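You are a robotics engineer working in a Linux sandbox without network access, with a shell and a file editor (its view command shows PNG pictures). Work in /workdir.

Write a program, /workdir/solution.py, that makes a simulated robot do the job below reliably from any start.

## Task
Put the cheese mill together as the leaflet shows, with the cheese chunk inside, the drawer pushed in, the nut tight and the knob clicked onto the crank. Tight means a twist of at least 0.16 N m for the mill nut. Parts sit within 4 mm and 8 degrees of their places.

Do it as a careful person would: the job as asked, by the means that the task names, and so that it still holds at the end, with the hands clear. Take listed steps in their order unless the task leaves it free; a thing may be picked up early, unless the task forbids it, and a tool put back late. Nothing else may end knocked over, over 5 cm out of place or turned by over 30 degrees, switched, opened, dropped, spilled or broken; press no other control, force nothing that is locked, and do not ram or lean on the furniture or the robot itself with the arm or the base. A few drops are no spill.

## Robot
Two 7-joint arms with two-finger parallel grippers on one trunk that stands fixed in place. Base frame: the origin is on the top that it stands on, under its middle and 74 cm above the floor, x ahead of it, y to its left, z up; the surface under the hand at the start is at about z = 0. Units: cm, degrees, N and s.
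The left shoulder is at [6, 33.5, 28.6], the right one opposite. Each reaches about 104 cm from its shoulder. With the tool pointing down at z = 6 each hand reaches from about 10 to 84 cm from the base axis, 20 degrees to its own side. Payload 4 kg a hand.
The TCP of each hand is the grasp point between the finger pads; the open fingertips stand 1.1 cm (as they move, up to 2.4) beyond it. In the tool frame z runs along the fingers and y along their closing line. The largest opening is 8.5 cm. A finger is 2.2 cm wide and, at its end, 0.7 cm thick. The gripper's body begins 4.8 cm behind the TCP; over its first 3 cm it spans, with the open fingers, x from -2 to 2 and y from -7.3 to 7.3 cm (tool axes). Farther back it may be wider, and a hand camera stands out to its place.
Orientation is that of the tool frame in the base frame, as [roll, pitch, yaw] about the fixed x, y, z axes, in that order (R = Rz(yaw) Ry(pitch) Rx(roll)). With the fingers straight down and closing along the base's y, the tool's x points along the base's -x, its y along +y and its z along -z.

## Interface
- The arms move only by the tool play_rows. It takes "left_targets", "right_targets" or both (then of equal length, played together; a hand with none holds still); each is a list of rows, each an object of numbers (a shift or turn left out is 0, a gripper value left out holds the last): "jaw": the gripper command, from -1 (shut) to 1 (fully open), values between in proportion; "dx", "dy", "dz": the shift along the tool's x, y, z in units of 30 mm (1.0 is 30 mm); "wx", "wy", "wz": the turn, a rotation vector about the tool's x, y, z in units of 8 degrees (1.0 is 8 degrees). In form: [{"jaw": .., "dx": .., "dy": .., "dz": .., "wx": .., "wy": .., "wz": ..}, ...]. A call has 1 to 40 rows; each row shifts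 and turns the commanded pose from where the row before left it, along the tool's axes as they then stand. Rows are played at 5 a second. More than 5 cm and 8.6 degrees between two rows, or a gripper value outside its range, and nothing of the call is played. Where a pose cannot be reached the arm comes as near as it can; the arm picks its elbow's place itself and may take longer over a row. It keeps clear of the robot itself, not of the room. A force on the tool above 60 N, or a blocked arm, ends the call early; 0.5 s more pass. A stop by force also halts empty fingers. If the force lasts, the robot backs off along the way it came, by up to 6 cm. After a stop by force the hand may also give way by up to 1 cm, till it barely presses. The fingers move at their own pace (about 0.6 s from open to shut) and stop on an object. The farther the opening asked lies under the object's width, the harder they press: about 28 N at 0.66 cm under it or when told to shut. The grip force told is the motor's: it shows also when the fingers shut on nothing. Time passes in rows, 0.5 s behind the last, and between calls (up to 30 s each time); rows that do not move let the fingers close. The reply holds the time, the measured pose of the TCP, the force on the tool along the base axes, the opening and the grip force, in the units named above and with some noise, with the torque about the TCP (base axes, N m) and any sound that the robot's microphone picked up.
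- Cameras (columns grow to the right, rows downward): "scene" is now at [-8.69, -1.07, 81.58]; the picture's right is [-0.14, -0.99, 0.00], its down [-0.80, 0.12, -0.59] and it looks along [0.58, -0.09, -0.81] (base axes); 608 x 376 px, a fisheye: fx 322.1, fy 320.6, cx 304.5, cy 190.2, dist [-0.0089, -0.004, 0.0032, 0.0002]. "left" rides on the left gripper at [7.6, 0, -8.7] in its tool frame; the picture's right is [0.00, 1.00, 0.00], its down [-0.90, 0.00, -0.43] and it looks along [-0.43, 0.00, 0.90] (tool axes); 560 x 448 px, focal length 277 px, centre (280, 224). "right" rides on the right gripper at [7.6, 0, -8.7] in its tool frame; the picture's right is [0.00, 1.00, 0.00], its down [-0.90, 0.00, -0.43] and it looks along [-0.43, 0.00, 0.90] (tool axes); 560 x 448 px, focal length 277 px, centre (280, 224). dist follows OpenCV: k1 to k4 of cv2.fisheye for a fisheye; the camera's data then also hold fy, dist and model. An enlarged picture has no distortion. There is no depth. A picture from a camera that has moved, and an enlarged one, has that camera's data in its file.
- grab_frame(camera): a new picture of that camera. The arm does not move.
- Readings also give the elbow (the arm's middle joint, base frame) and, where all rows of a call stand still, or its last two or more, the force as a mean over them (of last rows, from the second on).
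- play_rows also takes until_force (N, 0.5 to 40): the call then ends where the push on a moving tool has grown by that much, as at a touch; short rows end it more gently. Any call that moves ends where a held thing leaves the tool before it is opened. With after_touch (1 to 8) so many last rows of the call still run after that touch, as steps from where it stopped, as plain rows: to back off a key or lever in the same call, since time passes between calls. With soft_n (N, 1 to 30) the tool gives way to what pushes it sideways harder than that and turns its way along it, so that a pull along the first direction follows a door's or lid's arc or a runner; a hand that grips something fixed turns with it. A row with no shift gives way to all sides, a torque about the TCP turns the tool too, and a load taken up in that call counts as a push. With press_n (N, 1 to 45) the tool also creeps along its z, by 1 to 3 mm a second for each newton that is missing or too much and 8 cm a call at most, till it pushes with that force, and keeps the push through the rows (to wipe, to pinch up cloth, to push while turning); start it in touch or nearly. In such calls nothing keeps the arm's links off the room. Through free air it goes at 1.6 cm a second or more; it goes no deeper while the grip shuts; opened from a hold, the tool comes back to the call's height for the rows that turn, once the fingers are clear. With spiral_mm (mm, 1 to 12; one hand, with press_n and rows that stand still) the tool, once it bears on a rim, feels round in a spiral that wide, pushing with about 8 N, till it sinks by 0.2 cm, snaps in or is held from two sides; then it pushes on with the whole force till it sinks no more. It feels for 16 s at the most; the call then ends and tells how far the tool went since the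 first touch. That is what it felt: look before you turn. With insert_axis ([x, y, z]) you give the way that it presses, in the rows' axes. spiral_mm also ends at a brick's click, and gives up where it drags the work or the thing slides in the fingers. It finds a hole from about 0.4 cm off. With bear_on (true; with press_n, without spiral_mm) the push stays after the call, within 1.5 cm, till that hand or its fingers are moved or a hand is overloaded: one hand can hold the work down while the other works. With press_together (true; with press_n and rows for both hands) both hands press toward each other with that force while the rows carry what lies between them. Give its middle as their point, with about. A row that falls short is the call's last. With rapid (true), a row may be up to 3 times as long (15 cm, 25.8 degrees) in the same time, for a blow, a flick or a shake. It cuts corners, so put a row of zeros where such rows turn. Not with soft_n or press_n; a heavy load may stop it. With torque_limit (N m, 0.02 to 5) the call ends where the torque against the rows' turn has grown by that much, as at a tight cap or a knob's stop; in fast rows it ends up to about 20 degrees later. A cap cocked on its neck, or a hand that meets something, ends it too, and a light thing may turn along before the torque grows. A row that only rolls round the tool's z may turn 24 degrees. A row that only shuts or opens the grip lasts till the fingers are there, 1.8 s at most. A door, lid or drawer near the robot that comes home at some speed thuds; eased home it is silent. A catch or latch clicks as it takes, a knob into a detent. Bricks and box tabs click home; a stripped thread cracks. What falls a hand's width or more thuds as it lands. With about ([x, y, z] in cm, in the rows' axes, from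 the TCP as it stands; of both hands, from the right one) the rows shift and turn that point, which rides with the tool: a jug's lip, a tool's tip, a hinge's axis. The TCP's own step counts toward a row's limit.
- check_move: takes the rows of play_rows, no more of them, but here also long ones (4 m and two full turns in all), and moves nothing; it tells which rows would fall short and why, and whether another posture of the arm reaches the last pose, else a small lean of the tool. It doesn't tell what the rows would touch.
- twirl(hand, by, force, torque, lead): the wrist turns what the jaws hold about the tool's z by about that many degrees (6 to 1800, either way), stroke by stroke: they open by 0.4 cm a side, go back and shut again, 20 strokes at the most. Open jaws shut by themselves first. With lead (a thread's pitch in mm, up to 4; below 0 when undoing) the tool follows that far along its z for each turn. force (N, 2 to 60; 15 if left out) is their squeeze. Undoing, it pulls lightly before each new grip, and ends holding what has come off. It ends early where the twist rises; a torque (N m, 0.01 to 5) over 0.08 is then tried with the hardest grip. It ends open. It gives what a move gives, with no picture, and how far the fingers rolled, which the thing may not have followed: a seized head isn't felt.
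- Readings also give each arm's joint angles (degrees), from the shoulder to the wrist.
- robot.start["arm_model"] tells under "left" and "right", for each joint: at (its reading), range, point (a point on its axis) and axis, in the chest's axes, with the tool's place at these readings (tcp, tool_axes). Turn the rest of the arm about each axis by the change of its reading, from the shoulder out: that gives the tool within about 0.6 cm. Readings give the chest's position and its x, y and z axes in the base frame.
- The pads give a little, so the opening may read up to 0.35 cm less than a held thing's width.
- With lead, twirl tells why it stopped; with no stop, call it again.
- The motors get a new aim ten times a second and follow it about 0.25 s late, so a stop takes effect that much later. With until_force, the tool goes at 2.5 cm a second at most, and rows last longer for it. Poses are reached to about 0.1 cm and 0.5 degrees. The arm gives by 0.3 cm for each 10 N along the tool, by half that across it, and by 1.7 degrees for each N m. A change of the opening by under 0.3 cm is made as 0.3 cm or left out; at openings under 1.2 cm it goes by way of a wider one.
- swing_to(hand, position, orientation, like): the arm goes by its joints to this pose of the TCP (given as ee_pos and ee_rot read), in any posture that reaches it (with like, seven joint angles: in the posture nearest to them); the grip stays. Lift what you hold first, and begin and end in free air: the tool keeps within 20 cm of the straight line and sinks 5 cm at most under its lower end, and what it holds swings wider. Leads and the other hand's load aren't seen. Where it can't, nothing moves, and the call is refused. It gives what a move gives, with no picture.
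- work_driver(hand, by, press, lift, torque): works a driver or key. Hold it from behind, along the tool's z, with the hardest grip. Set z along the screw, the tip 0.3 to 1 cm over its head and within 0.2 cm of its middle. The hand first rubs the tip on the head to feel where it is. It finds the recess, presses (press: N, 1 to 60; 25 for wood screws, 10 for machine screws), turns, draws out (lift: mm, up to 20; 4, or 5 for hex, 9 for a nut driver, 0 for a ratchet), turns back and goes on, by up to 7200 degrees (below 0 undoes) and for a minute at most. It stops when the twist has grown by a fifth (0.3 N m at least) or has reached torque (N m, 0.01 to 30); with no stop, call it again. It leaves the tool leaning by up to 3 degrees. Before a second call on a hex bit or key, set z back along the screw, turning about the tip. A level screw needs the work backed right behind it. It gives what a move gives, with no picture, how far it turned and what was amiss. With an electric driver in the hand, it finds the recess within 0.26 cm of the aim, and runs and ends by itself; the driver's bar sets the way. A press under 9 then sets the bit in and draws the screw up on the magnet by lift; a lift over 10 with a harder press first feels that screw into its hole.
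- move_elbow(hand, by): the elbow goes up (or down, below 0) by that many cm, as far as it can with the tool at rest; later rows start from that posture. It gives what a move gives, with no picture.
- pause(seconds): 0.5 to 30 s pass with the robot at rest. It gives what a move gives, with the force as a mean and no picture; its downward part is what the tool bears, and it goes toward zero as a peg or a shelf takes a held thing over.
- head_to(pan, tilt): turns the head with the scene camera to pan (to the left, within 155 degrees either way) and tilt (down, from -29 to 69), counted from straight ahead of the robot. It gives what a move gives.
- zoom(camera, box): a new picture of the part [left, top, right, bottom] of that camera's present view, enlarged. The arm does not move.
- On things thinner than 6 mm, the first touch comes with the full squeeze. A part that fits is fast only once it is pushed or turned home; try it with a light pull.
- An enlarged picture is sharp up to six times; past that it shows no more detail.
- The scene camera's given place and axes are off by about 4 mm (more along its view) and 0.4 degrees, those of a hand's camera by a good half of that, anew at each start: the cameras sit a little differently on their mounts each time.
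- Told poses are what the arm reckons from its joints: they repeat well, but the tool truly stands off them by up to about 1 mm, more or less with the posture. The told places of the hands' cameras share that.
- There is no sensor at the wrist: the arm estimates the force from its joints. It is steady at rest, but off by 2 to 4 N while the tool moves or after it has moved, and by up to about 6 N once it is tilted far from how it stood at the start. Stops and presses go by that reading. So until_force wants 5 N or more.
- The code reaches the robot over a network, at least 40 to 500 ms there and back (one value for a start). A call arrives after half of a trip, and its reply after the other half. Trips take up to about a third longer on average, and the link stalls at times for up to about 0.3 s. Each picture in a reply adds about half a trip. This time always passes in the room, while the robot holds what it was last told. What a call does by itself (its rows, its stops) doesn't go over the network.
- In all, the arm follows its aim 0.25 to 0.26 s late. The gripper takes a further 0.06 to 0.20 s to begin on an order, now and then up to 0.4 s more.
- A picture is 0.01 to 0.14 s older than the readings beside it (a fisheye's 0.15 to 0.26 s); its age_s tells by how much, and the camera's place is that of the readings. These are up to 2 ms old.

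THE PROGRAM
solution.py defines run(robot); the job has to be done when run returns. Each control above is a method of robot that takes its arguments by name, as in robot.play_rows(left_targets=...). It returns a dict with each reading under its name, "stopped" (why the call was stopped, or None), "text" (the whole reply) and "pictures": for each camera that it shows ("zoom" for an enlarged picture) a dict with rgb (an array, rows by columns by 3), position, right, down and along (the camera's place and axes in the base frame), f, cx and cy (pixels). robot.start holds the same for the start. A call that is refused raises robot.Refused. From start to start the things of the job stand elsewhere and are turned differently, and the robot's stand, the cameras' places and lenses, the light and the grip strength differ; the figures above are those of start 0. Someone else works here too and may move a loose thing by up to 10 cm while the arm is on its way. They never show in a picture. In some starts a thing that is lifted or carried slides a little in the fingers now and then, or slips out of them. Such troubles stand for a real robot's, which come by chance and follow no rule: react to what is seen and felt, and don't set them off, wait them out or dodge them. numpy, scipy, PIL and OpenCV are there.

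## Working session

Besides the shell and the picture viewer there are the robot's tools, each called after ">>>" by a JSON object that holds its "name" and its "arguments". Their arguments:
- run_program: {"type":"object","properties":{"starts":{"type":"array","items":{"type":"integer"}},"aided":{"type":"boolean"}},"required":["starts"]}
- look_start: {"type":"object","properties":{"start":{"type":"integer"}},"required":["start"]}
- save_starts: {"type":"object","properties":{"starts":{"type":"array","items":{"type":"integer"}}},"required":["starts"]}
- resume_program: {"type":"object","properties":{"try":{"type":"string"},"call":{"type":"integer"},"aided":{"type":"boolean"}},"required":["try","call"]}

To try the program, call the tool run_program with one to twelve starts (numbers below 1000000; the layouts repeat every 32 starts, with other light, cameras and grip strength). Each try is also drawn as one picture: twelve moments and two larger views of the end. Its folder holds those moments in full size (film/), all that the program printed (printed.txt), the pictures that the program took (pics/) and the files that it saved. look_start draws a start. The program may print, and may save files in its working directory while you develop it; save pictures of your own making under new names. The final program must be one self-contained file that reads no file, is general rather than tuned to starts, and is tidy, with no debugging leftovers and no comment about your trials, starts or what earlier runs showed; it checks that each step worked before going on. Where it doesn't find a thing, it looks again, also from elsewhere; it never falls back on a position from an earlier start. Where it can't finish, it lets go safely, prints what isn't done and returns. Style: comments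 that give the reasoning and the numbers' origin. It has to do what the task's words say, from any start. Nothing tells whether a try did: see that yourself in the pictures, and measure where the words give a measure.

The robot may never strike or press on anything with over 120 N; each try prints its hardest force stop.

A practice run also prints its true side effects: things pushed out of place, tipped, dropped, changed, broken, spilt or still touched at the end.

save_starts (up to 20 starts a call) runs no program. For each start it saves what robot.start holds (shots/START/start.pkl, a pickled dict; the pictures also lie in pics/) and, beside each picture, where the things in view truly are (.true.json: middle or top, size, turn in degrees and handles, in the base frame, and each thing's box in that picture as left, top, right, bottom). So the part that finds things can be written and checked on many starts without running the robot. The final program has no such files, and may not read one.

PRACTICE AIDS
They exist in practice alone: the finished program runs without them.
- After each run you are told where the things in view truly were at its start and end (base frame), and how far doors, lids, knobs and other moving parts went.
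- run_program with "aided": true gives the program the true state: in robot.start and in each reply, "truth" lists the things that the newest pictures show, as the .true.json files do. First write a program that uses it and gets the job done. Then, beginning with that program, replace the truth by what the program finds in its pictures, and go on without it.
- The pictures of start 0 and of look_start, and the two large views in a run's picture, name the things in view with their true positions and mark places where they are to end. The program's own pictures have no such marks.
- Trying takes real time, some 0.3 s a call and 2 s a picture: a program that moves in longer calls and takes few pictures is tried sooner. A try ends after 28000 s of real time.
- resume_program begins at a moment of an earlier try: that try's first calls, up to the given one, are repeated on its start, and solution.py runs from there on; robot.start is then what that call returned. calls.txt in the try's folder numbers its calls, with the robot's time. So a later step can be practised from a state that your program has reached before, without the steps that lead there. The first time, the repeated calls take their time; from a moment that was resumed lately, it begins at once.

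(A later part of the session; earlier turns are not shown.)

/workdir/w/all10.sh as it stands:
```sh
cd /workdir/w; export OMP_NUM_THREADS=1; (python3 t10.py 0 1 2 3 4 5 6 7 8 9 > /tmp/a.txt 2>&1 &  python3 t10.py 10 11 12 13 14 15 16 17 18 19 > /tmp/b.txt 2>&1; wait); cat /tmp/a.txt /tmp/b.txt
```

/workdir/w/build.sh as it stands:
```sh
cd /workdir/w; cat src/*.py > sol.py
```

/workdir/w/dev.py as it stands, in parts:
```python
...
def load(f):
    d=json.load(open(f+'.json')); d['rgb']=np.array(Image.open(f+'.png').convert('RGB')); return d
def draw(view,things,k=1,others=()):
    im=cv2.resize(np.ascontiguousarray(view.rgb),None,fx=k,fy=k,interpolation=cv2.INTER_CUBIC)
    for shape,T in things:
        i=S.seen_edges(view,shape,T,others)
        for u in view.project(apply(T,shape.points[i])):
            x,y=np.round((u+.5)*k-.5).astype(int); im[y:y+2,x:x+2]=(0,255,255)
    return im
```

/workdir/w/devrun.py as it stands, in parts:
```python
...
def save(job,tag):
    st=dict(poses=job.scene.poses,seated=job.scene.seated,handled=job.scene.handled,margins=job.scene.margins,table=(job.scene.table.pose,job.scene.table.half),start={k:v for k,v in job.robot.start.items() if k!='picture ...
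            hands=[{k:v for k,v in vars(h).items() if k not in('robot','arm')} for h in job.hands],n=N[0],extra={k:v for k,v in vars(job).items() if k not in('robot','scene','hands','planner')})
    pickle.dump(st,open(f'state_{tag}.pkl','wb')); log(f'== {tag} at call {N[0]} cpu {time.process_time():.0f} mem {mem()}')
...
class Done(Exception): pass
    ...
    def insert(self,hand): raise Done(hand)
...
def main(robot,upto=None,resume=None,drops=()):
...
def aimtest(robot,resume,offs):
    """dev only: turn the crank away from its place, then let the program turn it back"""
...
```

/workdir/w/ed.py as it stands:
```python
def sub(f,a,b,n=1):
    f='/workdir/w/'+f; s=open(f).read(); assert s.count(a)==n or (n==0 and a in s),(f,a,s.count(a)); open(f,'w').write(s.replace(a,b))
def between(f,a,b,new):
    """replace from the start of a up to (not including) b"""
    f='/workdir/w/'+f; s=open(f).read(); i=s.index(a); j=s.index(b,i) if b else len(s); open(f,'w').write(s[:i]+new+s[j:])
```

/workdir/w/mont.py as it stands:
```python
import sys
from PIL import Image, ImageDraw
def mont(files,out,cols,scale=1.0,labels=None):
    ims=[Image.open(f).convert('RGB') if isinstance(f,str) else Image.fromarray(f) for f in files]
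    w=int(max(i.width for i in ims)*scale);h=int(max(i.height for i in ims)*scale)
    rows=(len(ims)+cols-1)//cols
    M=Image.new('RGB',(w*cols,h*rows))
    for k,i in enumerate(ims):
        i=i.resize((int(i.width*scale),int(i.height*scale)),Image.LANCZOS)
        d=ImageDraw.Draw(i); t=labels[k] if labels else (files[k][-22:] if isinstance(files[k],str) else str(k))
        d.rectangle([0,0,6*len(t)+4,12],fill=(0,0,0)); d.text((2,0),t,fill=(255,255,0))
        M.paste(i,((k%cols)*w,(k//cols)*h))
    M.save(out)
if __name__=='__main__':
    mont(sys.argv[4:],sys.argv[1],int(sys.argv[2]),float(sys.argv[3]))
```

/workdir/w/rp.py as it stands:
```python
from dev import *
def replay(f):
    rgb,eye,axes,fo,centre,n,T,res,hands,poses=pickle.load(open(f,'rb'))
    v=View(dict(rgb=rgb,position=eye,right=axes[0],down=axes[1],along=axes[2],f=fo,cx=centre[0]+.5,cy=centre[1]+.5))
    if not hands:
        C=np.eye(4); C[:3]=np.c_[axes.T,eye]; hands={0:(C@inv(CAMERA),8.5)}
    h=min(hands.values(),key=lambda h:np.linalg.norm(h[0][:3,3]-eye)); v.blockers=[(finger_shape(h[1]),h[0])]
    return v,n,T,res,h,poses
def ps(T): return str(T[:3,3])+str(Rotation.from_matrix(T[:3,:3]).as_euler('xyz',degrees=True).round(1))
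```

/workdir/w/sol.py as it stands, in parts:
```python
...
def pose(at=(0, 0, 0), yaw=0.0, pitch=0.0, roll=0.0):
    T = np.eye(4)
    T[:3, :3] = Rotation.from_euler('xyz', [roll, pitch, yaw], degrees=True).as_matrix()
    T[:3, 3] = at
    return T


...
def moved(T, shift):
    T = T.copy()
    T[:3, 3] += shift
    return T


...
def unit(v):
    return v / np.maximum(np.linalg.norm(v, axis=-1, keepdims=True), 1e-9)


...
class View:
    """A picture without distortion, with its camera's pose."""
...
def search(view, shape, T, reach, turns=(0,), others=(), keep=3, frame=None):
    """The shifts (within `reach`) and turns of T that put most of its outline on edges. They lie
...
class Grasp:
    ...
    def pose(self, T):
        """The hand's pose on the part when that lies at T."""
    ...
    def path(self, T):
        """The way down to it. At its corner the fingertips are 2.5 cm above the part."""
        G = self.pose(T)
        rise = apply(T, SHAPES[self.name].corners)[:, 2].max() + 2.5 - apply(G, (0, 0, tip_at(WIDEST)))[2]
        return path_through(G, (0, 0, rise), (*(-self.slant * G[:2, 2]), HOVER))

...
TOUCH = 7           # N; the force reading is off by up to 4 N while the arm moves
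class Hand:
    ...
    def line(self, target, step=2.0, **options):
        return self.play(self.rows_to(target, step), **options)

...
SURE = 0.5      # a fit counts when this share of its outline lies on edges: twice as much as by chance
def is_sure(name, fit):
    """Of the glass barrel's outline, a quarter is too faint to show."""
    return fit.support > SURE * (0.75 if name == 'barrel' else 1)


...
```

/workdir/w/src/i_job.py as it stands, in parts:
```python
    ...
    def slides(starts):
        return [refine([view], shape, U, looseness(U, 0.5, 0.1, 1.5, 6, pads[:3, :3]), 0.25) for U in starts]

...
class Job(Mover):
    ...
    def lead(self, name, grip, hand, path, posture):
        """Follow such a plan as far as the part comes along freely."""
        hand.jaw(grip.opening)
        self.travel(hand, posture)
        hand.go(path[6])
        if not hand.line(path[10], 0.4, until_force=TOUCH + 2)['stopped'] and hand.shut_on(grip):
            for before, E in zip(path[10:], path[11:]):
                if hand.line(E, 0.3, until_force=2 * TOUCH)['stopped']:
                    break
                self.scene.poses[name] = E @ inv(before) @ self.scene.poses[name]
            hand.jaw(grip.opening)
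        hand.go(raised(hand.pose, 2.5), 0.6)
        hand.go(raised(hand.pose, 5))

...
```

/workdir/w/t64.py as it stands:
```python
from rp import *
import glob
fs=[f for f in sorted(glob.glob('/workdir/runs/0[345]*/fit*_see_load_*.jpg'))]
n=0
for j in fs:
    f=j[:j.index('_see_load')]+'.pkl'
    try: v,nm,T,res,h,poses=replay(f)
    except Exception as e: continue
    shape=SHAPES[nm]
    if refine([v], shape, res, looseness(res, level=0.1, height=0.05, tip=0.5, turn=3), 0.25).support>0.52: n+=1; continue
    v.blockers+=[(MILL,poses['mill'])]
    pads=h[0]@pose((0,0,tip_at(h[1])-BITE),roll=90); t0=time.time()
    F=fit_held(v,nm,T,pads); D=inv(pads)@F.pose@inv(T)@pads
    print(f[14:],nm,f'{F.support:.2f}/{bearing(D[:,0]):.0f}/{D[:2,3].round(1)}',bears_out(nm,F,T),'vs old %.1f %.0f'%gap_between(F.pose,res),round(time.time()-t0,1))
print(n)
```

```bash
cd /workdir/w; cat > e61.py <<'E'
from ed import *
f='src/i_job.py'
between(f,"    if not any(is_sure(name, fit) for fit in slid + [still]):","    best = max(slid, key=merit)",'''    if still.support < 0.6 * SURE and not any(is_sure(name, fit) for fit in slid):
        # That is chance. It may have gone as far as the pads still hold it, and swung until it meets the palm.
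        slid += slides(U for swing in range(-72, 73, 4) for U in search(view, shape, T, 2, [swing], frame=pads))
''')
E
python3 e61.py; sh build.sh; sed -i 's/support>0.52/support>0.42/' t64.py; OMP_NUM_THREADS=1 python3 t64.py 2>&1 | tail -50; python3 mont.py /tmp/m.png 3 0.75 ../runs/050_start21/fit026_*.jpg ../runs/050_start117/fit033_*.jpg ../runs/050_start53/fit026_*.jpg; grep -E 'see_load drawer' ../runs/050_start{21,53,85,117}/log.txt | cut -c9-170
```

```text
039_start73/fit030.pkl drawer 0.54/18/[-0.2  1. ] True vs old 1.2 1 2.9
045_start143/fit131.pkl knob 0.78/56/[-2.  -1.1] True vs old 4.4 56 2.4
050_start117/fit033.pkl drawer 0.36/-0/[-0.2 -0. ] True vs old 0.0 0 0.2
050_start21/fit026.pkl drawer 0.36/-0/[0.1 0. ] True vs old 0.3 4 0.2
050_start53/fit026.pkl drawer 0.40/-0/[ 0. -0.] True vs old 0.0 0 0.2
050_start55/fit053.pkl barrel 0.76/44/[-1.5  1.1] True vs old 4.2 44 2.4
050_start55/fit054.pkl barrel 0.66/54/[-1.5  0.9] True vs old 5.2 66 2.3
050_start55/fit056.pkl barrel 0.63/54/[-1.4  0.9] True vs old 5.1 61 2.4
050_start55/fit057.pkl barrel 0.62/55/[-1.4  0.9] True vs old 4.9 55 2.5
050_start55/fit059.pkl barrel 0.60/55/[-1.5  0.9] True vs old 5.0 55 2.5
050_start55/fit060.pkl barrel 0.54/57/[-1.3  0.8] True vs old 5.0 57 2.6
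050_start55/fit062.pkl barrel 0.28/-16/[-1.3  0.5] False vs old 1.2 16 2.5
050_start55/fit063.pkl barrel 0.16/-0/[-0.1 -0.1] False vs old 0.0 0 2.6
050_start55/fit064.pkl barrel 0.48/59/[-1.4  0.9] True vs old 5.2 59 2.4
050_start55/fit065.pkl barrel 0.58/63/[-1.4  0.7] True vs old 5.5 63 2.4
970
050_start21/log.txt:   fit17 see_load drawer sup 0.56 seen 0.85 [32.47 30.70 13.93] [0.1 -0.2 45.1] moved [-0.01 0.04 -0.02] 0.1deg err[0.09 0.02 -0.08]
050_start21/log.txt:   fit18 see_load drawer sup 0.62 seen 0.86 [32.45 30.81 1.59] [0.1 -0.3 44.7] moved [-0.03 0.01 -0.00] 0.5deg err[0.07 0.02 -0.02]
050_start21/log.txt:   fit26 see_load drawer sup 0.50 seen 0.58 [13.54 0.03 2.40] [-0.2 4.0 -179.8] moved [0.02 0.01 -0.35] 4.2deg err[-0.10 -0.08 -0.10]
050_start53/log.txt:   fit17 see_load drawer sup 0.65 seen 0.86 [32.50 30.69 13.87] [0.3 -1.2 45.2] moved [0.14 0.09 -0.07] 1.1deg err[0.10 0.09 -0.13]
050_start53/log.txt:   fit18 see_load drawer sup 0.73 seen 0.86 [32.50 30.66 1.40] [0.6 -0.3 45.0] moved [0.00 -0.01 -0.07] 0.7deg err[0.03 0.06 -0.11]
050_start53/log.txt:   fit26 see_load drawer sup 0.46 seen 0.58 [13.39 -0.16 2.84] [0.0 -0.2 179.6] moved [-0.01 -0.03 0.02] 0.2deg err[-0.12 -0.05 -0.08]
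050_start85/log.txt:   fit17 see_load drawer sup 0.61 seen 0.85 [32.49 30.65 13.95] [-0.0 -0.2 45.2] moved [-0.02 -0.01 -0.03] 0.2deg err[0.01 0.07 -0.16]
050_start85/log.txt:   fit18 see_load drawer sup 0.62 seen 0.87 [32.42 30.72 1.47] [0.0 -0.1 44.6] moved [0.02 -0.02 -0.01] 0.2deg err[0.04 0.04 -0.15]
050_start85/log.txt:   fit25 see_load drawer sup 0.62 seen 0.51 [13.39 0.07 2.85] [-0.2 0.1 179.9] moved [0.00 0.02 0.06] 0.3deg err[-0.03 0.06 -0.07]
050_start117/log.txt:   fit17 see_load drawer sup 0.56 seen 0.86 [32.31 30.62 13.93] [0.3 -0.2 44.8] moved [0.03 0.06 -0.01] 0.2deg err[0.03 -0.07 -0.09]
050_start117/log.txt:   fit18 see_load drawer sup 0.61 seen 0.85 [32.38 30.58 1.49] [0.2 -0.1 44.6] moved [0.02 -0.01 0.03] 0.2deg err[0.01 -0.01 -0.03]
050_start117/log.txt:   fit33 see_load drawer sup 0.44 seen 0.51 [13.54 -0.09 2.84] [0.0 -0.4 -178.7] moved [0.20 0.02 0.02] 1.1deg err[0.13 0.08 -0.07]
```

View /tmp/m.png

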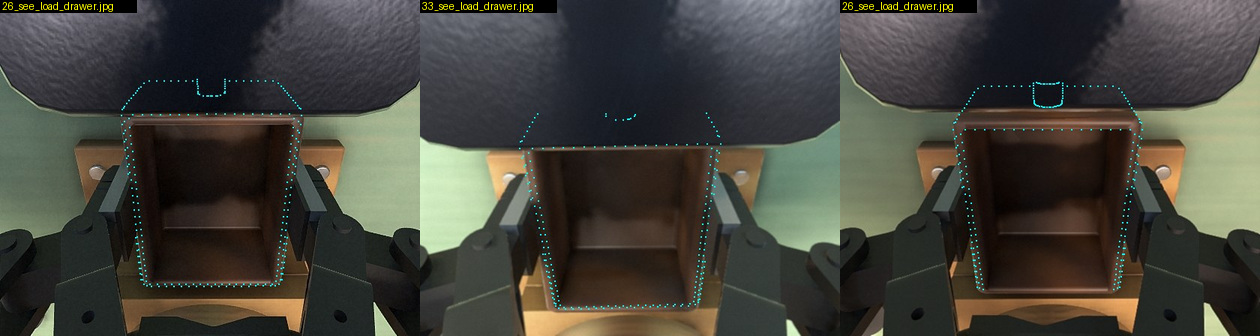

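```bash
cd /workdir/w; cat > t65.py <<'E'
from rp import *
for f,row in (('050_start21/fit026',113/.75),('050_start117/fit033',148/.75),('050_start53/fit026',110/.75)):
    v,n,T,res,h,poses=replay(f'/workdir/runs/{f}.pkl')
    d=np.array([0,(row-v.centre[1])/v.f,1])@v.axes
    print(f,v.eye,[ (z,round(float((v.eye+d*(z-v.eye[2])/d[2])[0]),2)) for z in (9,10,10.5,11,12)])
import glob
im=[]
for f in ('050_start21/pics/041_right','050_start21/pics/008_zoom','050_start55/pics/041_right','050_start55/pics/041_left','050_start55/pics/008_zoom'):
    try: v=View(load('/workdir/runs/'+f))
    except Exception as e: print(f,e); continue
    print(f,v.eye); Image.fromarray(draw(v,[(POST,pose())])).save(f'/tmp/p{len(im)}.png'); im.append(1)
# hand pictures that show the post from the side
best=[]
for j in glob.glob('/workdir/runs/050_start[258]*/pics/*_[lr]*.json'):
    d=json.load(open(j)); e=np.array(d['position']); a=np.array(d['along']); u=np.array([6,0,10])-e
    if np.linalg.norm(u)<45 and unit(u)@a>.75: best.append((abs(u[2])/np.linalg.norm(u),j))
for k,(_,j) in enumerate(sorted(best)[:3]):
    v=View(load(j[:-5])); print(j,v.eye); Image.fromarray(draw(v,[(POST,pose())])).save(f'/tmp/q{k}.png')
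E
rm -f /tmp/p?.png /tmp/q?.png; python3 t65.py 2>&1 | cut -c1-200 | tail; python3 mont.py /tmp/m.png 3 0.8 /tmp/q?.png
```

```text
050_start117/fit033 [ 5.51  0.01 13.51] [(9, 8.28), (10, 7.67), (10.5, 7.36), (11, 7.05), (12, 6.44)]
050_start53/fit026 [ 5.69 -0.01 14.27] [(9, 7.94), (10, 7.52), (10.5, 7.3), (11, 7.09), (12, 6.66)]
050_start21/pics/041_right [Errno 2] No such file or directory: '/workdir/runs/050_start21/pics/041_right.json'
050_start21/pics/008_zoom [-8.91 -0.01 80.86]
050_start55/pics/041_right [Errno 2] No such file or directory: '/workdir/runs/050_start55/pics/041_right.json'
050_start55/pics/041_left [Errno 2] No such file or directory: '/workdir/runs/050_start55/pics/041_left.json'
050_start55/pics/008_zoom [-9.06 -0.01 81.05]
/workdir/runs/050_start55/pics/495_left.json [ 18.32 -18.8   17.38]
/workdir/runs/050_start54/pics/377_left.json [ 18.95 -20.21  19.54]
/workdir/runs/050_start85/pics/460_left.json [ 18.02 -28.18  26.24]
```

View /tmp/m.png

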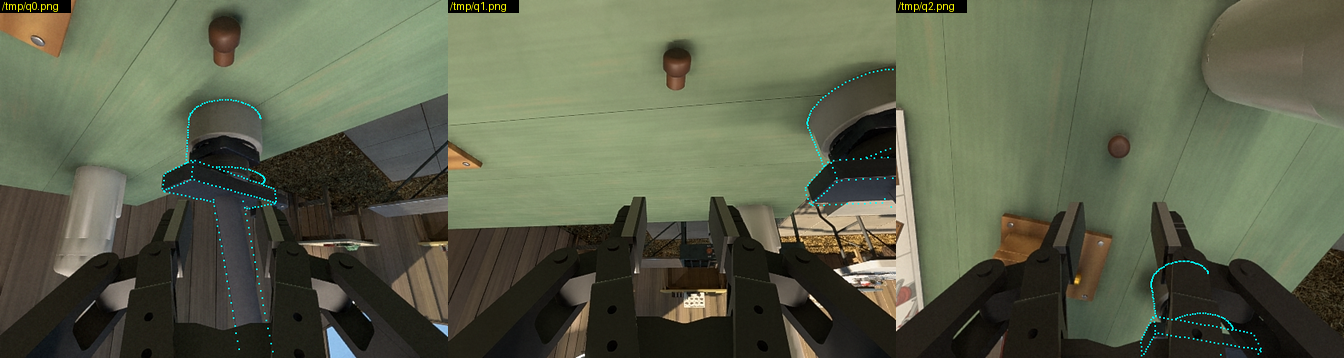

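```bash
cd /workdir; cat > solution.py <<'E'
import sys
sys.path.insert(0,'/workdir/w')
import devrun
def run(robot):
    if robot.start['t']<600: devrun.main(robot,upto='barrel',resume='/workdir/runs/050_start55/state_barrel.pkl')
    else: devrun.aimtest(robot,'/workdir/runs/045_start82/state_knob.pkl',offs=(-4,25))
E
```

```text
(no output)
```

>>> {"name": "resume_program", "arguments": {"try": "050_start55", "call": 205, "aided": true}}

```text
start 55: the program ran to its end; ended at 459 s after 64 calls; force stops 0; side effects: none; picture: runs/051_start55/film.png
truly, at the start (base frame, cm): mill drawer middle [22.9, 21.7, 1.7], turned -57.0 degrees; grating disc middle [39.4, 30.2, 0.8], turned -176.0 degrees; cheese chunk middle [25.0, 9.7, 1.7], turned 48.0 degrees; mill barrel middle [36.0, 8.5, 3.5], turned -156.0 degrees; press plate middle [37.7, -17.6, 3.3], turned -109.0 degrees; mill lid middle [21.8, -30.1, 1.3], turned -85.0 degrees; mill crank middle [21.2, -46.4, 0.9], turned -123.0 degrees; crank knob middle [9.2, -9.5, 1.3], turned -48.0 degrees; mill nut middle [15.0, -11.3, 0.7], turned 89.0 degrees; leaflet middle [55.9, -4.1, 13.3], turned -90.0 degrees
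truly, at the end (base frame, cm): mill drawer middle [26.5, -4.9, 2.7], turned -90.0 degrees; grating disc middle [27.9, -5.0, 6.6], turned 141.0 degrees; cheese chunk middle [27.9, -7.1, 7.7], turned -90.0 degrees; mill barrel middle [28.0, -5.0, 9.5], turned 132.0 degrees; press plate middle [37.7, -17.6, 3.3], turned -109.0 degrees; mill lid middle [21.8, -30.1, 1.3], turned -85.0 degrees; mill crank middle [21.2, -46.4, 0.9], turned -123.0 degrees; crank knob middle [9.2, -9.5, 1.3], turned -48.0 degrees; mill nut middle [36.2, -30.6, 0.7], turned 149.0 degrees; leaflet middle [55.9, -4.1, 13.3], turned -90.0 degrees
Trying again: the barrel has slid too far between the pads.
```

>>> {"name": "resume_program", "arguments": {"try": "045_start82", "call": 383, "aided": true}}

```text
start 82: the program ran to its end; ended at 1142 s after 158 calls; force stops 0; side effects: none; picture: runs/052_start82/film.png
truly, at the start (base frame, cm): mill drawer middle [73.2, 12.0, 1.7], turned -118.0 degrees; grating disc middle [96.1, 3.2, 0.8], turned -15.0 degrees; cheese chunk middle [71.2, -0.3, 1.7], turned 10.0 degrees; mill barrel middle [81.8, -5.1, 3.5], turned -90.0 degrees; press plate middle [60.7, 13.9, 3.3], turned 13.0 degrees; mill lid middle [36.9, 18.8, 1.3], turned -111.0 degrees; mill crank middle [40.8, 7.9, 0.9], turned 147.0 degrees; crank knob middle [37.1, -1.8, 1.3], turned 176.0 degrees; mill nut middle [25.9, -15.9, 0.7], turned -57.0 degrees; leaflet middle [54.7, -26.5, 13.3], turned -176.0 degrees
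truly, at the end (base frame, cm): mill drawer middle [59.9, -1.5, 2.7], turned -180.0 degrees; grating disc middle [60.1, -3.0, 6.6], turned 13.0 degrees; cheese chunk middle [57.7, -2.8, 7.7], turned 173.0 degrees; mill barrel middle [60.0, -3.0, 9.5], turned -60.0 degrees; press plate middle [60.0, -3.0, 12.7], turned -1.0 degrees; mill lid middle [60.0, -3.0, 13.7], turned -156.0 degrees; mill crank middle [56.7, -3.1, 15.9], turned 180.0 degrees; crank knob middle [52.8, -3.1, 17.0], turned -165.0 degrees; mill nut middle [60.0, -3.0, 16.8], turned -26.0 degrees
```

```bash
cd /workdir; grep -E '^(@@|> lead|> aim)|until_force.: 14|jaw-1' runs/052_start82/log.txt | sed -E "s/, 'nut.*//" | cut -c1-130 | head -60; sed -n '/^> insert/,$p' runs/051_start55/log.txt | grep -E '^(>|!!|<)|see_load|inspect' | cut -c1-150
```

```text
> aim_crank
@@ off 5.826594650929517
@@ truth {'cheese': ('[58.00 -3.00 7.70]', 180), 'crank': ('[56.60 -3.20 15.90]', -178)
> lead crank  left  
#391 t888 l jaw-1.00  [54.18 -3.21 17.74] [-179.9 -19.9 1.6] F[1 1 2] o1.39 
#392 t889 l 1r {'until_force': 14} [54.08 -3.06 17.76] [-179.9 -19.9 0.6] F[0 -0 3] o1.39 
#393 t890 l 1r {'until_force': 14} [54.14 -2.97 17.73] [180.0 -19.9 -0.7] F[-1 -0 3] o1.39 
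#394 t891 l 1r {'until_force': 14} [54.13 -2.83 17.73] [179.9 -19.9 -1.8] F[1 -2 4] o1.39 
#395 t892 l 1r {'until_force': 14} [54.14 -2.72 17.74] [179.8 -20.0 -2.9] F[1 -3 4] o1.39 
#396 t893 l 1r {'until_force': 14} [54.13 -2.58 17.74] [179.6 -20.1 -4.0] F[-0 -1 4] o1.39 
@@ off -0.6128028897216445
@@ truth {'cheese': ('[58.00 -3.00 7.70]', 180), 'crank': ('[56.60 -2.80 15.90]', 176)
> aim_crank
@@ off -4.574750377293419
@@ truth {'cheese': ('[58.00 -3.00 7.70]', 180), 'crank': ('[56.60 -2.80 15.90]', 176)
> lead crank  left  
#409 t914 l jaw-1.00  [54.14 -2.54 17.77] [179.9 -19.9 -4.7] F[1 1 1] o1.39 
#410 t915 l 1r {'until_force': 14} [54.14 -2.63 17.74] [179.9 -19.9 -3.7] F[1 1 4] o1.39 
#411 t916 l 1r {'until_force': 14} [54.14 -2.68 17.74] [179.9 -19.9 -2.9] F[-0 2 6] o1.39 
#412 t917 l 1r {'until_force': 14} [54.12 -2.75 17.76] [179.9 -19.9 -1.8] F[-1 3 7] o1.39 
#413 t918 l 1r {'until_force': 14} [54.13 -2.86 17.74] [179.9 -20.0 -0.9] F[1 4 6] o1.39 
#414 t918 l 1r {'until_force': 14} [54.11 -2.96 17.75] [179.9 -20.0 -0.1] F[-1 3 8] o1.39 
@@ off -0.8672757495376486
@@ truth {'cheese': ('[58.00 -3.00 7.70]', 180), 'crank': ('[56.60 -2.90 15.90]', 180)
> aim_crank
@@ off -25.849529522490133
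@@ truth {'cheese': ('[58.00 -3.00 7.70]', 180), 'crank': ('[56.60 -2.90 15.90]', 180)
> lead crank  left  
#427 t944 l jaw-1.00  [54.19 -2.87 17.68] [-179.9 -19.9 -0.9] F[0 0 1] o1.39 
#428 t945 l 2r {'until_force': 14} [54.14 -3.45 17.67] [-180.0 -19.9 4.2] F[2 1 1] o1.39 
#429 t946 l 2r {'until_force': 14} [54.21 -3.94 17.68] [179.9 -19.9 9.5] F[-0 1 1] o1.39 
#430 t947 l 2r {'until_force': 14} [54.31 -4.49 17.73] [179.8 -19.8 14.9] F[0 2 0] o1.39 
#431 t948 l 2r {'until_force': 14} [54.43 -4.92 17.72] [180.0 -19.9 19.6] F[-0 1 0] o1.39 
#432 t950 l 3r {'until_force': 14} [54.67 -5.50 17.72] [179.9 -19.7 25.1] F[-1 2 1] o1.39 
@@ off -0.6593519103539875
@@ truth {'cheese': ('[58.00 -3.00 7.70]', 180), 'crank': ('[56.90 -4.40 15.90]', -155)
> aim_crank
@@ off 24.172432800088526
@@ truth {'cheese': ('[58.00 -3.00 7.70]', 180), 'crank': ('[56.90 -4.40 15.90]', -155)
> lead crank  left  
#446 t976 l jaw-1.00  [54.71 -5.32 17.74] [-180.0 -19.7 24.4] F[-0 2 1] o1.39 
#447 t977 l 2r {'until_force': 14} [54.47 -4.94 17.74] [179.8 -20.3 19.4] F[2 0 1] o1.39 
#448 t978 l 2r {'until_force': 14} [54.35 -4.51 17.76] [179.9 -20.0 14.6] F[3 0 2] o1.39 
#449 t979 l 2r {'until_force': 14} [54.22 -4.03 17.76] [-180.0 -20.4 9.5] F[5 1 1] o1.39 
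#450 t980 l 2r {'until_force': 14} [54.16 -3.48 17.75] [179.7 -20.6 4.6] F[5 -1 3] o1.39 
#451 t981 l 2r {'until_force': 14} [54.13 -3.01 17.73] [179.8 -20.5 -0.3] F[4 -1 5] o1.39 
@@ off -0.6794728641128124
@@ truth {'cheese': ('[57.80 -2.80 7.70]', 173), 'crank': ('[56.60 -3.00 15.90]', 180)
#470 t1017 l jaw-1.00  [35.37 -1.72 2.28] [-179.8 -60.0 -4.0] F[1 1 2] o2.49 
> aim_crank
@@ off -2.0383763978910405
@@ truth {'cheese': ('[57.80 -2.80 7.70]', 173), 'crank': ('[56.60 -3.00 15.90]', 180)
> lead crank  left  
#492 t1068 l jaw-1.00  [54.12 -2.74 17.74] [-180.0 -20.0 -1.9] F[0 0 3] o1.39 
#493 t1069 l 1r {'until_force': 14} [54.17 -2.81 17.74] [-180.0 -20.0 -1.9] F[1 1 3] o1.39 
#494 t1070 l 1r {'until_force': 14} [54.15 -2.84 17.74] [179.9 -20.1 -1.4] F[4 1 3] o1.39 
#495 t1070 l 1r {'until_force': 14} [54.12 -2.93 17.74] [-180.0 -20.2 -0.8] F[1 1 4] o1.39 
#496 t1071 l 1r {'until_force': 14} [54.12 -2.93 17.74] [179.9 -20.2 -0.8] F[2 0 5] o1.39 
#497 t1072 l 1r {'until_force': 14} [54.11 -2.98 17.74] [-180.0 -20.3 -0.2] F[1 1 5] o1.39 
@@ off -1.6618005314797089
> insert left
   fit5 see_load barrel sup 0.74 seen 0.78 [24.82 -7.72 18.33] [-42.2 0.1 -45.0] moved [-3.02 -2.89 0.32] 41.8deg err[-0.02 0.04 -0.28]
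!! Trouble in insert : the barrel has slid too far between the pads
> back_off left
> set_down left 
   fit6 see_load barrel sup 0.71 seen 0.78 [19.72 20.79 14.02] [0.2 0.0 -0.6] moved [0.07 0.06 -0.03] 0.5deg err[0.02 0.28 -0.18]
   fit7 see_load barrel sup 0.71 seen 0.78 [19.60 20.71 1.49] [0.2 0.2 0.1] moved [-0.05 0.00 -0.01] 0.2deg err[-0.09 0.20 -0.11]
> take barrel left w7.4 tilt 35 slant 0 seat True
   fit9 inspect barrel sup 0.71 seen 1.00 [19.64 20.37 -0.09] [-0.1 -0.1 0.0] moved [0.02 -0.01 -0.09] 0.2deg err[-0.07 0.07 -0.09]
   fit10 inspect barrel sup 0.84 seen 1.00 [19.64 20.36 -0.13] [-0.1 -0.2 0.0] moved [0.01 -0.00 -0.03] 0.0deg err[-0.06 0.07 -0.13]
> insert left
   fit12 see_load barrel sup 0.72 seen 0.88 [27.93 -4.84 18.65] [-0.3 -0.1 -74.9] moved [-0.06 0.03 -0.01] 0.3deg err[0.05 0.07 -0.15]
> confirm left barrel
> see_at_mill barrel left
```

```bash
cd /workdir/w; cat > e61.py <<'E'
from ed import *
f='src/i_job.py'
sub(f,'''            for before, E in zip(path[10:], path[11:]):
                if hand.line(E, 0.3, until_force=2 * TOUCH)['stopped']:
''','''            # The part now holds the hand; making up its last millimetre would only build up force.
            miss = (hand.pose - path[10])[:3, 3]
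            for before, E in zip(path[10:], path[11:]):
                if hand.line(moved(E, miss), 0.3, until_force=2 * TOUCH)['stopped']:
''')
E
python3 e61.py; sh build.sh; cd ..; sed -i 's/offs=(-4,25)/offs=(-4,25,-25)/' solution.py
```

```text
(no output)
```

>>> {"name": "resume_program", "arguments": {"try": "045_start82", "call": 383, "aided": true}}

```text
start 82: the program ran to its end; ended at 1191 s after 195 calls; force stops 0; side effects: none; picture: runs/053_start82/film.png
truly, at the start (base frame, cm): mill drawer middle [73.2, 12.0, 1.7], turned -118.0 degrees; grating disc middle [96.1, 3.2, 0.8], turned -15.0 degrees; cheese chunk middle [71.2, -0.3, 1.7], turned 10.0 degrees; mill barrel middle [81.8, -5.1, 3.5], turned -90.0 degrees; press plate middle [60.7, 13.9, 3.3], turned 13.0 degrees; mill lid middle [36.9, 18.8, 1.3], turned -111.0 degrees; mill crank middle [40.8, 7.9, 0.9], turned 147.0 degrees; crank knob middle [37.1, -1.8, 1.3], turned 176.0 degrees; mill nut middle [25.9, -15.9, 0.7], turned -57.0 degrees; leaflet middle [54.7, -26.5, 13.3], turned -176.0 degrees
truly, at the end (base frame, cm): mill drawer middle [59.9, -1.5, 2.7], turned -180.0 degrees; grating disc middle [60.1, -3.0, 6.6], turned 13.0 degrees; cheese chunk middle [58.0, -3.1, 7.7], turned -176.0 degrees; mill barrel middle [60.0, -3.0, 9.5], turned -60.0 degrees; mill lid middle [60.0, -3.0, 13.7], turned -156.0 degrees; mill crank middle [56.7, -3.0, 15.9], turned 180.0 degrees; crank knob middle [52.8, -3.0, 17.0], turned -167.0 degrees; mill nut middle [60.0, -3.0, 16.8], turned -26.0 degrees
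```

```bash
cd /workdir; grep -E '^(@@ truth|> lead)|until_force.: 14' runs/053_start82/log.txt | sed -E "s/, 'nut.*//; s/^#[0-9]+ t[0-9]+ l [0-9]r \{.*\] F(\[[^]]*\]).*/\1/; s/@@ truth \{'cheese': /\n/; s/> lead crank  left//" | tr '\n' ' ' | sed 's/  (/\n(/g' | cut -c1-170
```

```text
 ('[58.00 -3.00 7.70]', 180), 'crank': ('[56.60 -3.20 15.90]', -178)    [0 1 2] [0 0 2] [0 0 3] [-1 1 0] [-1 2 2]
('[58.00 -3.00 7.70]', 180), 'crank': ('[56.60 -2.80 15.90]', 176)
('[58.00 -3.00 7.70]', 180), 'crank': ('[56.60 -2.80 15.90]', 176)    [-0 2 2] [1 1 0] [-1 2 2] [0 2 2] [-1 1 1]
('[58.00 -3.00 7.70]', 180), 'crank': ('[56.60 -3.00 15.90]', 179)
('[58.00 -3.00 7.70]', 180), 'crank': ('[56.60 -3.00 15.90]', 179)    [0 1 2] [1 0 1] [-1 2 1] [-1 1 3] [-0 0 1]
('[58.00 -3.00 7.70]', -179), 'crank': ('[56.90 -4.40 15.90]', -155)
('[58.00 -3.00 7.70]', -179), 'crank': ('[56.90 -4.40 15.90]', -155)    [-0 0 -1] [0 -0 1] [0 1 0] [1 -1 2] [-0 -0 2]
('[58.00 -3.00 7.70]', -179), 'crank': ('[56.70 -3.00 15.90]', 180)
('[58.00 -3.00 7.70]', -179), 'crank': ('[56.70 -3.00 15.90]', 180)    [1 1 2] [0 0 1] [2 -1 2] [0 1 1] [-0 0 2]
('[58.00 -3.00 7.70]', -179), 'crank': ('[56.90 -1.60 15.90]', 156)
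('[58.00 -3.00 7.70]', -179), 'crank': ('[56.90 -1.60 15.90]', 156)    [-1 2 3] [1 0 2] [0 1 0] [-0 2 1] [1 1 4]
('[58.00 -3.10 7.70]', -176), 'crank': ('[56.70 -2.90 15.90]', 179)
('[58.00 -3.10 7.70]', -176), 'crank': ('[56.70 -2.90 15.90]', 179)    [1 1 4] [-0 2 5] [-2 4 5] [-2 3 4] [-0 3 3]
('[58.00 -3.10 7.70]', -177), 'crank': ('[56.70 -3.00 15.90]', -180) 
```

```bash
cd /workdir; sh w/build.sh; cp w/sol.py solution.py; awk 'length>120' solution.py | wc -l; python3 -m pyflakes solution.py 2>&1 | head -5; (sh w/all10.sh | grep -cE 'NONE|Error'); md5sum solution.py
```

```text
0
python3.13: No module named pyflakes
0
ac03d7e488eee4b5e49a7ba4d95acd36  solution.py
```

>>> {"name": "run_program", "arguments": {"starts": [26,27,28,29,30,31]}}

```text
start 26: the program ran to its end; ended at 858 s after 430 calls; force stops 0; side effects: none; picture: runs/054_start26/film.png
truly, at the start (base frame, cm): mill drawer middle [26.9, 17.4, 1.7], turned 43.0 degrees; grating disc middle [31.6, 33.1, 0.8], turned 164.0 degrees; cheese chunk middle [20.4, 27.3, 1.7], turned -43.0 degrees; mill barrel middle [39.2, 16.9, 3.5], turned 5.0 degrees; press plate middle [38.8, -21.6, 3.3], turned -15.0 degrees; mill lid middle [20.2, -32.7, 1.3], turned -35.0 degrees; mill crank middle [43.8, -9.5, 0.9], turned -136.0 degrees; crank knob middle [34.3, -31.8, 1.3], turned -118.0 degrees; mill nut middle [19.7, 1.9, 0.7], turned -50.0 degrees; leaflet middle [61.4, -5.9, 13.3], turned -91.0 degrees
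truly, at the end (base frame, cm): mill drawer middle [31.5, -5.0, 2.7], turned -90.0 degrees; grating disc middle [33.0, -4.9, 6.6], turned 53.0 degrees; cheese chunk middle [33.0, -7.0, 7.7], turned -90.0 degrees; mill barrel middle [33.0, -4.9, 9.5], turned 20.0 degrees; press plate middle [33.0, -5.1, 12.7], turned 30.0 degrees; mill lid middle [33.1, -5.0, 13.7], turned -10.0 degrees; mill crank middle [33.0, -8.4, 15.9], turned -91.0 degrees; crank knob middle [33.0, -12.3, 17.0], turned 39.0 degrees; mill nut middle [33.0, -5.0, 16.8], turned -80.0 degrees
Trying again: the cheese slipped out of the fingers.
The mill is put together.

start 27: the program ran to its end; ended at 2005 s after 1221 calls; force stops 0; side effects: none; picture: runs/054_start27/film.png
truly, at the start (base frame, cm): mill drawer middle [35.9, 19.2, 1.7], turned -149.0 degrees; grating disc middle [22.7, 19.9, 0.8], turned -22.0 degrees; cheese chunk middle [35.4, 31.8, 1.7], turned 86.0 degrees; mill barrel middle [38.3, 4.8, 3.5], turned -78.0 degrees; press plate middle [39.8, -21.1, 3.3], turned 29.0 degrees; mill lid middle [29.8, -50.7, 1.3], turned 103.0 degrees; mill crank middle [16.2, -14.9, 0.9], turned -53.0 degrees; crank knob middle [42.0, -33.5, 1.3], turned 163.0 degrees; mill nut middle [18.2, -32.0, 0.7], turned 131.0 degrees; leaflet middle [59.2, -9.1, 13.3], turned -94.0 degrees
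truly, at the end (base frame, cm): mill drawer middle [31.5, -10.0, 2.7], turned -90.0 degrees; grating disc middle [33.0, -9.9, 6.6], turned 10.0 degrees; cheese chunk middle [33.0, -12.6, 7.4], turned -94.0 degrees; mill barrel middle [19.5, 6.6, 3.7], turned 52.0 degrees; press plate middle [39.4, -20.5, 3.3], turned 29.0 degrees; mill lid middle [29.8, -50.7, 1.3], turned 103.0 degrees; mill crank middle [1.6, -20.1, 0.9], turned -90.0 degrees; crank knob middle [42.0, -33.5, 1.3], turned 163.0 degrees; mill nut middle [18.2, -32.0, 0.7], turned 131.0 degrees
The cheese was felt to go home and is seen nowhere else; going on.
Trying again: the barrel stopped 2.5 cm short of its seat.
Trying again: the barrel stopped 2.5 cm short of its seat.
Trying again: the barrel stopped 2.5 cm short of its seat.
Trying again: the barrel stopped 2.5 cm short of its seat.
Trying again: the barrel stopped 2.5 cm short of its seat.
Trying again: the barrel stopped 2.4 cm short of its seat.
Trying again: the barrel slipped out of the fingers.
Trying again: the barrel stopped 2.3 cm short of its seat.
Trying again: the barrel stopped 2.3 cm short of its seat.
Trying again: the barrel stopped 2.4 cm short of its seat.
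Trying again: the barrel stopped 2.3 cm short of its seat.
Trying again: the barrel stopped 2.4 cm short of its seat.
Trying again: the barrel stopped 2.4 cm short of its seat.
Trying again: the barrel stopped 2.4 cm short of its seat.
Trying again: the barrel slipped out of the fingers.
Stopped: the barrel could not be brought to its place. Not done: barrel, plate, lid, crank, nut, knob.

start 28: the program ran to its end; ended at 1387 s after 627 calls; force stops 0; side effects: none; picture: runs/054_start28/film.png
truly, at the start (base frame, cm): mill drawer middle [25.9, -20.4, 1.7], turned 45.0 degrees; grating disc middle [39.4, 1.6, 0.8], turned 175.0 degrees; cheese chunk middle [63.3, 12.9, 1.7], turned 36.0 degrees; mill barrel middle [44.2, 13.5, 3.5], turned 3.0 degrees; press plate middle [76.6, 14.7, 3.3], turned -52.0 degrees; mill lid middle [80.7, -1.6, 1.3], turned 140.0 degrees; mill crank middle [47.7, -11.1, 0.9], turned 100.0 degrees; crank knob middle [84.3, 8.1, 1.3], turned -167.0 degrees; mill nut middle [48.6, 4.3, 0.7], turned -164.0 degrees; leaflet middle [60.0, 30.9, 13.3], turned 0.0 degrees
truly, at the end (base frame, cm): mill drawer middle [59.9, 1.5, 2.7], turned 0.0 degrees; grating disc middle [60.1, 3.0, 6.6], turned 144.0 degrees; cheese chunk middle [62.1, 3.0, 7.7], turned 4.0 degrees; mill barrel middle [60.0, 3.0, 9.5], turned -27.0 degrees; press plate middle [59.9, 3.0, 12.7], turned 62.0 degrees; mill lid middle [60.0, 3.0, 13.7], turned 173.0 degrees; mill crank middle [63.3, 3.1, 15.9], turned 2.0 degrees; crank knob middle [67.2, 3.2, 16.9], turned 111.0 degrees; mill nut middle [60.0, 3.0, 16.8], turned -173.0 degrees
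Trying again: the drawer slipped out of the fingers.
Trying again: the drawer slipped out of the fingers.
Trying again: the disc slipped out of the fingers.
Trying again: the plate slipped out of the fingers.
Trying again: the plate slipped out of the fingers.
Trying again: the lid slipped out of the fingers.
Trying again: the lid slipped out of the fingers.
The mill is put together.

start 29: the program ran to its end; ended at 908 s after 379 calls; force stops 0; side effects: none; picture: runs/054_start29/film.png
truly, at the start (base frame, cm): mill drawer middle [20.1, 14.4, 1.7], turned -47.0 degrees; grating disc middle [31.9, 31.0, 0.8], turned -53.0 degrees; cheese chunk middle [32.0, 16.1, 1.7], turned -2.0 degrees; mill barrel middle [17.4, 30.7, 3.5], turned 135.0 degrees; press plate middle [23.5, -13.5, 3.3], turned 24.0 degrees; mill lid middle [35.2, -32.6, 1.3], turned -137.0 degrees; mill crank middle [16.6, -27.6, 0.9], turned -84.0 degrees; crank knob middle [43.5, -4.2, 1.3], turned 65.0 degrees; mill nut middle [14.8, 0.4, 0.7], turned 123.0 degrees; leaflet middle [58.0, -10.4, 13.3], turned -90.0 degrees
truly, at the end (base frame, cm): mill drawer middle [31.5, 0.0, 2.7], turned -90.0 degrees; grating disc middle [32.9, 0.0, 6.6], turned -42.0 degrees; mill barrel middle [32.9, 0.1, 9.5], turned 134.0 degrees; press plate middle [33.0, 0.0, 12.7], turned -30.0 degrees; mill lid middle [33.0, 0.1, 13.7], turned -121.0 degrees; mill crank middle [33.0, -3.4, 15.9], turned -90.0 degrees; crank knob middle [33.0, -7.3, 17.0], turned -30.0 degrees; mill nut middle [33.0, 0.0, 16.8], turned 138.0 degrees
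The mill is put together.

start 30: the program ran to its end; ended at 891 s after 383 calls; force stops 0; side effects: none; picture: runs/054_start30/film.png
truly, at the start (base frame, cm): mill drawer middle [65.7, -15.3, 1.7], turned -69.0 degrees; grating disc middle [88.7, -19.5, 0.8], turned -173.0 degrees; cheese chunk middle [68.0, 17.7, 1.7], turned 6.0 degrees; mill barrel middle [81.5, -2.2, 3.5], turned 69.0 degrees; press plate middle [42.9, -1.9, 3.3], turned -14.0 degrees; mill lid middle [32.2, -7.2, 1.3], turned 9.0 degrees; mill crank middle [47.1, 15.7, 0.9], turned 17.0 degrees; crank knob middle [50.7, 5.4, 1.3], turned 51.0 degrees; mill nut middle [59.6, 16.2, 0.7], turned -115.0 degrees; leaflet middle [60.0, -30.9, 13.3], turned 180.0 degrees
truly, at the end (base frame, cm): grating disc middle [60.0, -2.9, 6.6], turned -174.0 degrees; cheese chunk middle [58.0, -3.0, 7.7], turned 179.0 degrees; mill barrel middle [60.0, -3.0, 9.5], turned 88.0 degrees; press plate middle [60.0, -3.0, 12.7], turned -61.0 degrees; mill lid middle [60.1, -3.0, 13.7], turned 8.0 degrees; mill crank middle [56.7, -3.1, 15.9], turned -180.0 degrees; crank knob middle [52.7, -3.1, 17.0], turned -17.0 degrees; mill nut middle [60.0, -3.0, 16.8], turned -55.0 degrees
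The mill is put together.

start 31: the program ran to its end; ended at 765 s after 353 calls; force stops 0; side effects: none; picture: runs/054_start31/film.png
truly, at the start (base frame, cm): mill drawer middle [33.2, -28.0, 1.7], turned 163.0 degrees; grating disc middle [19.0, 20.4, 0.8], turned -115.0 degrees; cheese chunk middle [41.1, 8.8, 1.7], turned -4.0 degrees; mill barrel middle [33.0, 11.5, 3.5], turned -56.0 degrees; press plate middle [17.5, -7.7, 3.3], turned -139.0 degrees; mill lid middle [36.2, -45.7, 1.3], turned -20.0 degrees; mill crank middle [20.8, -42.8, 0.9], turned -149.0 degrees; crank knob middle [21.9, -35.2, 1.3], turned -84.0 degrees; mill nut middle [9.7, -13.4, 0.7], turned -159.0 degrees; leaflet middle [59.6, -1.8, 13.3], turned -86.0 degrees
truly, at the end (base frame, cm): mill drawer middle [31.5, -9.9, 2.7], turned -90.0 degrees; grating disc middle [33.1, -10.0, 6.6], turned -144.0 degrees; cheese chunk middle [33.0, -12.0, 7.7], turned -90.0 degrees; mill barrel middle [33.0, -10.0, 9.5], turned -56.0 degrees; press plate middle [33.0, -10.0, 12.7], turned -151.0 degrees; mill lid middle [33.1, -10.0, 13.7], turned 25.0 degrees; mill crank middle [33.0, -13.3, 15.9], turned -91.0 degrees; crank knob middle [32.9, -17.2, 17.0], turned 15.0 degrees; mill nut middle [33.0, -10.0, 16.8], turned -161.0 degrees
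The mill is put together.
```

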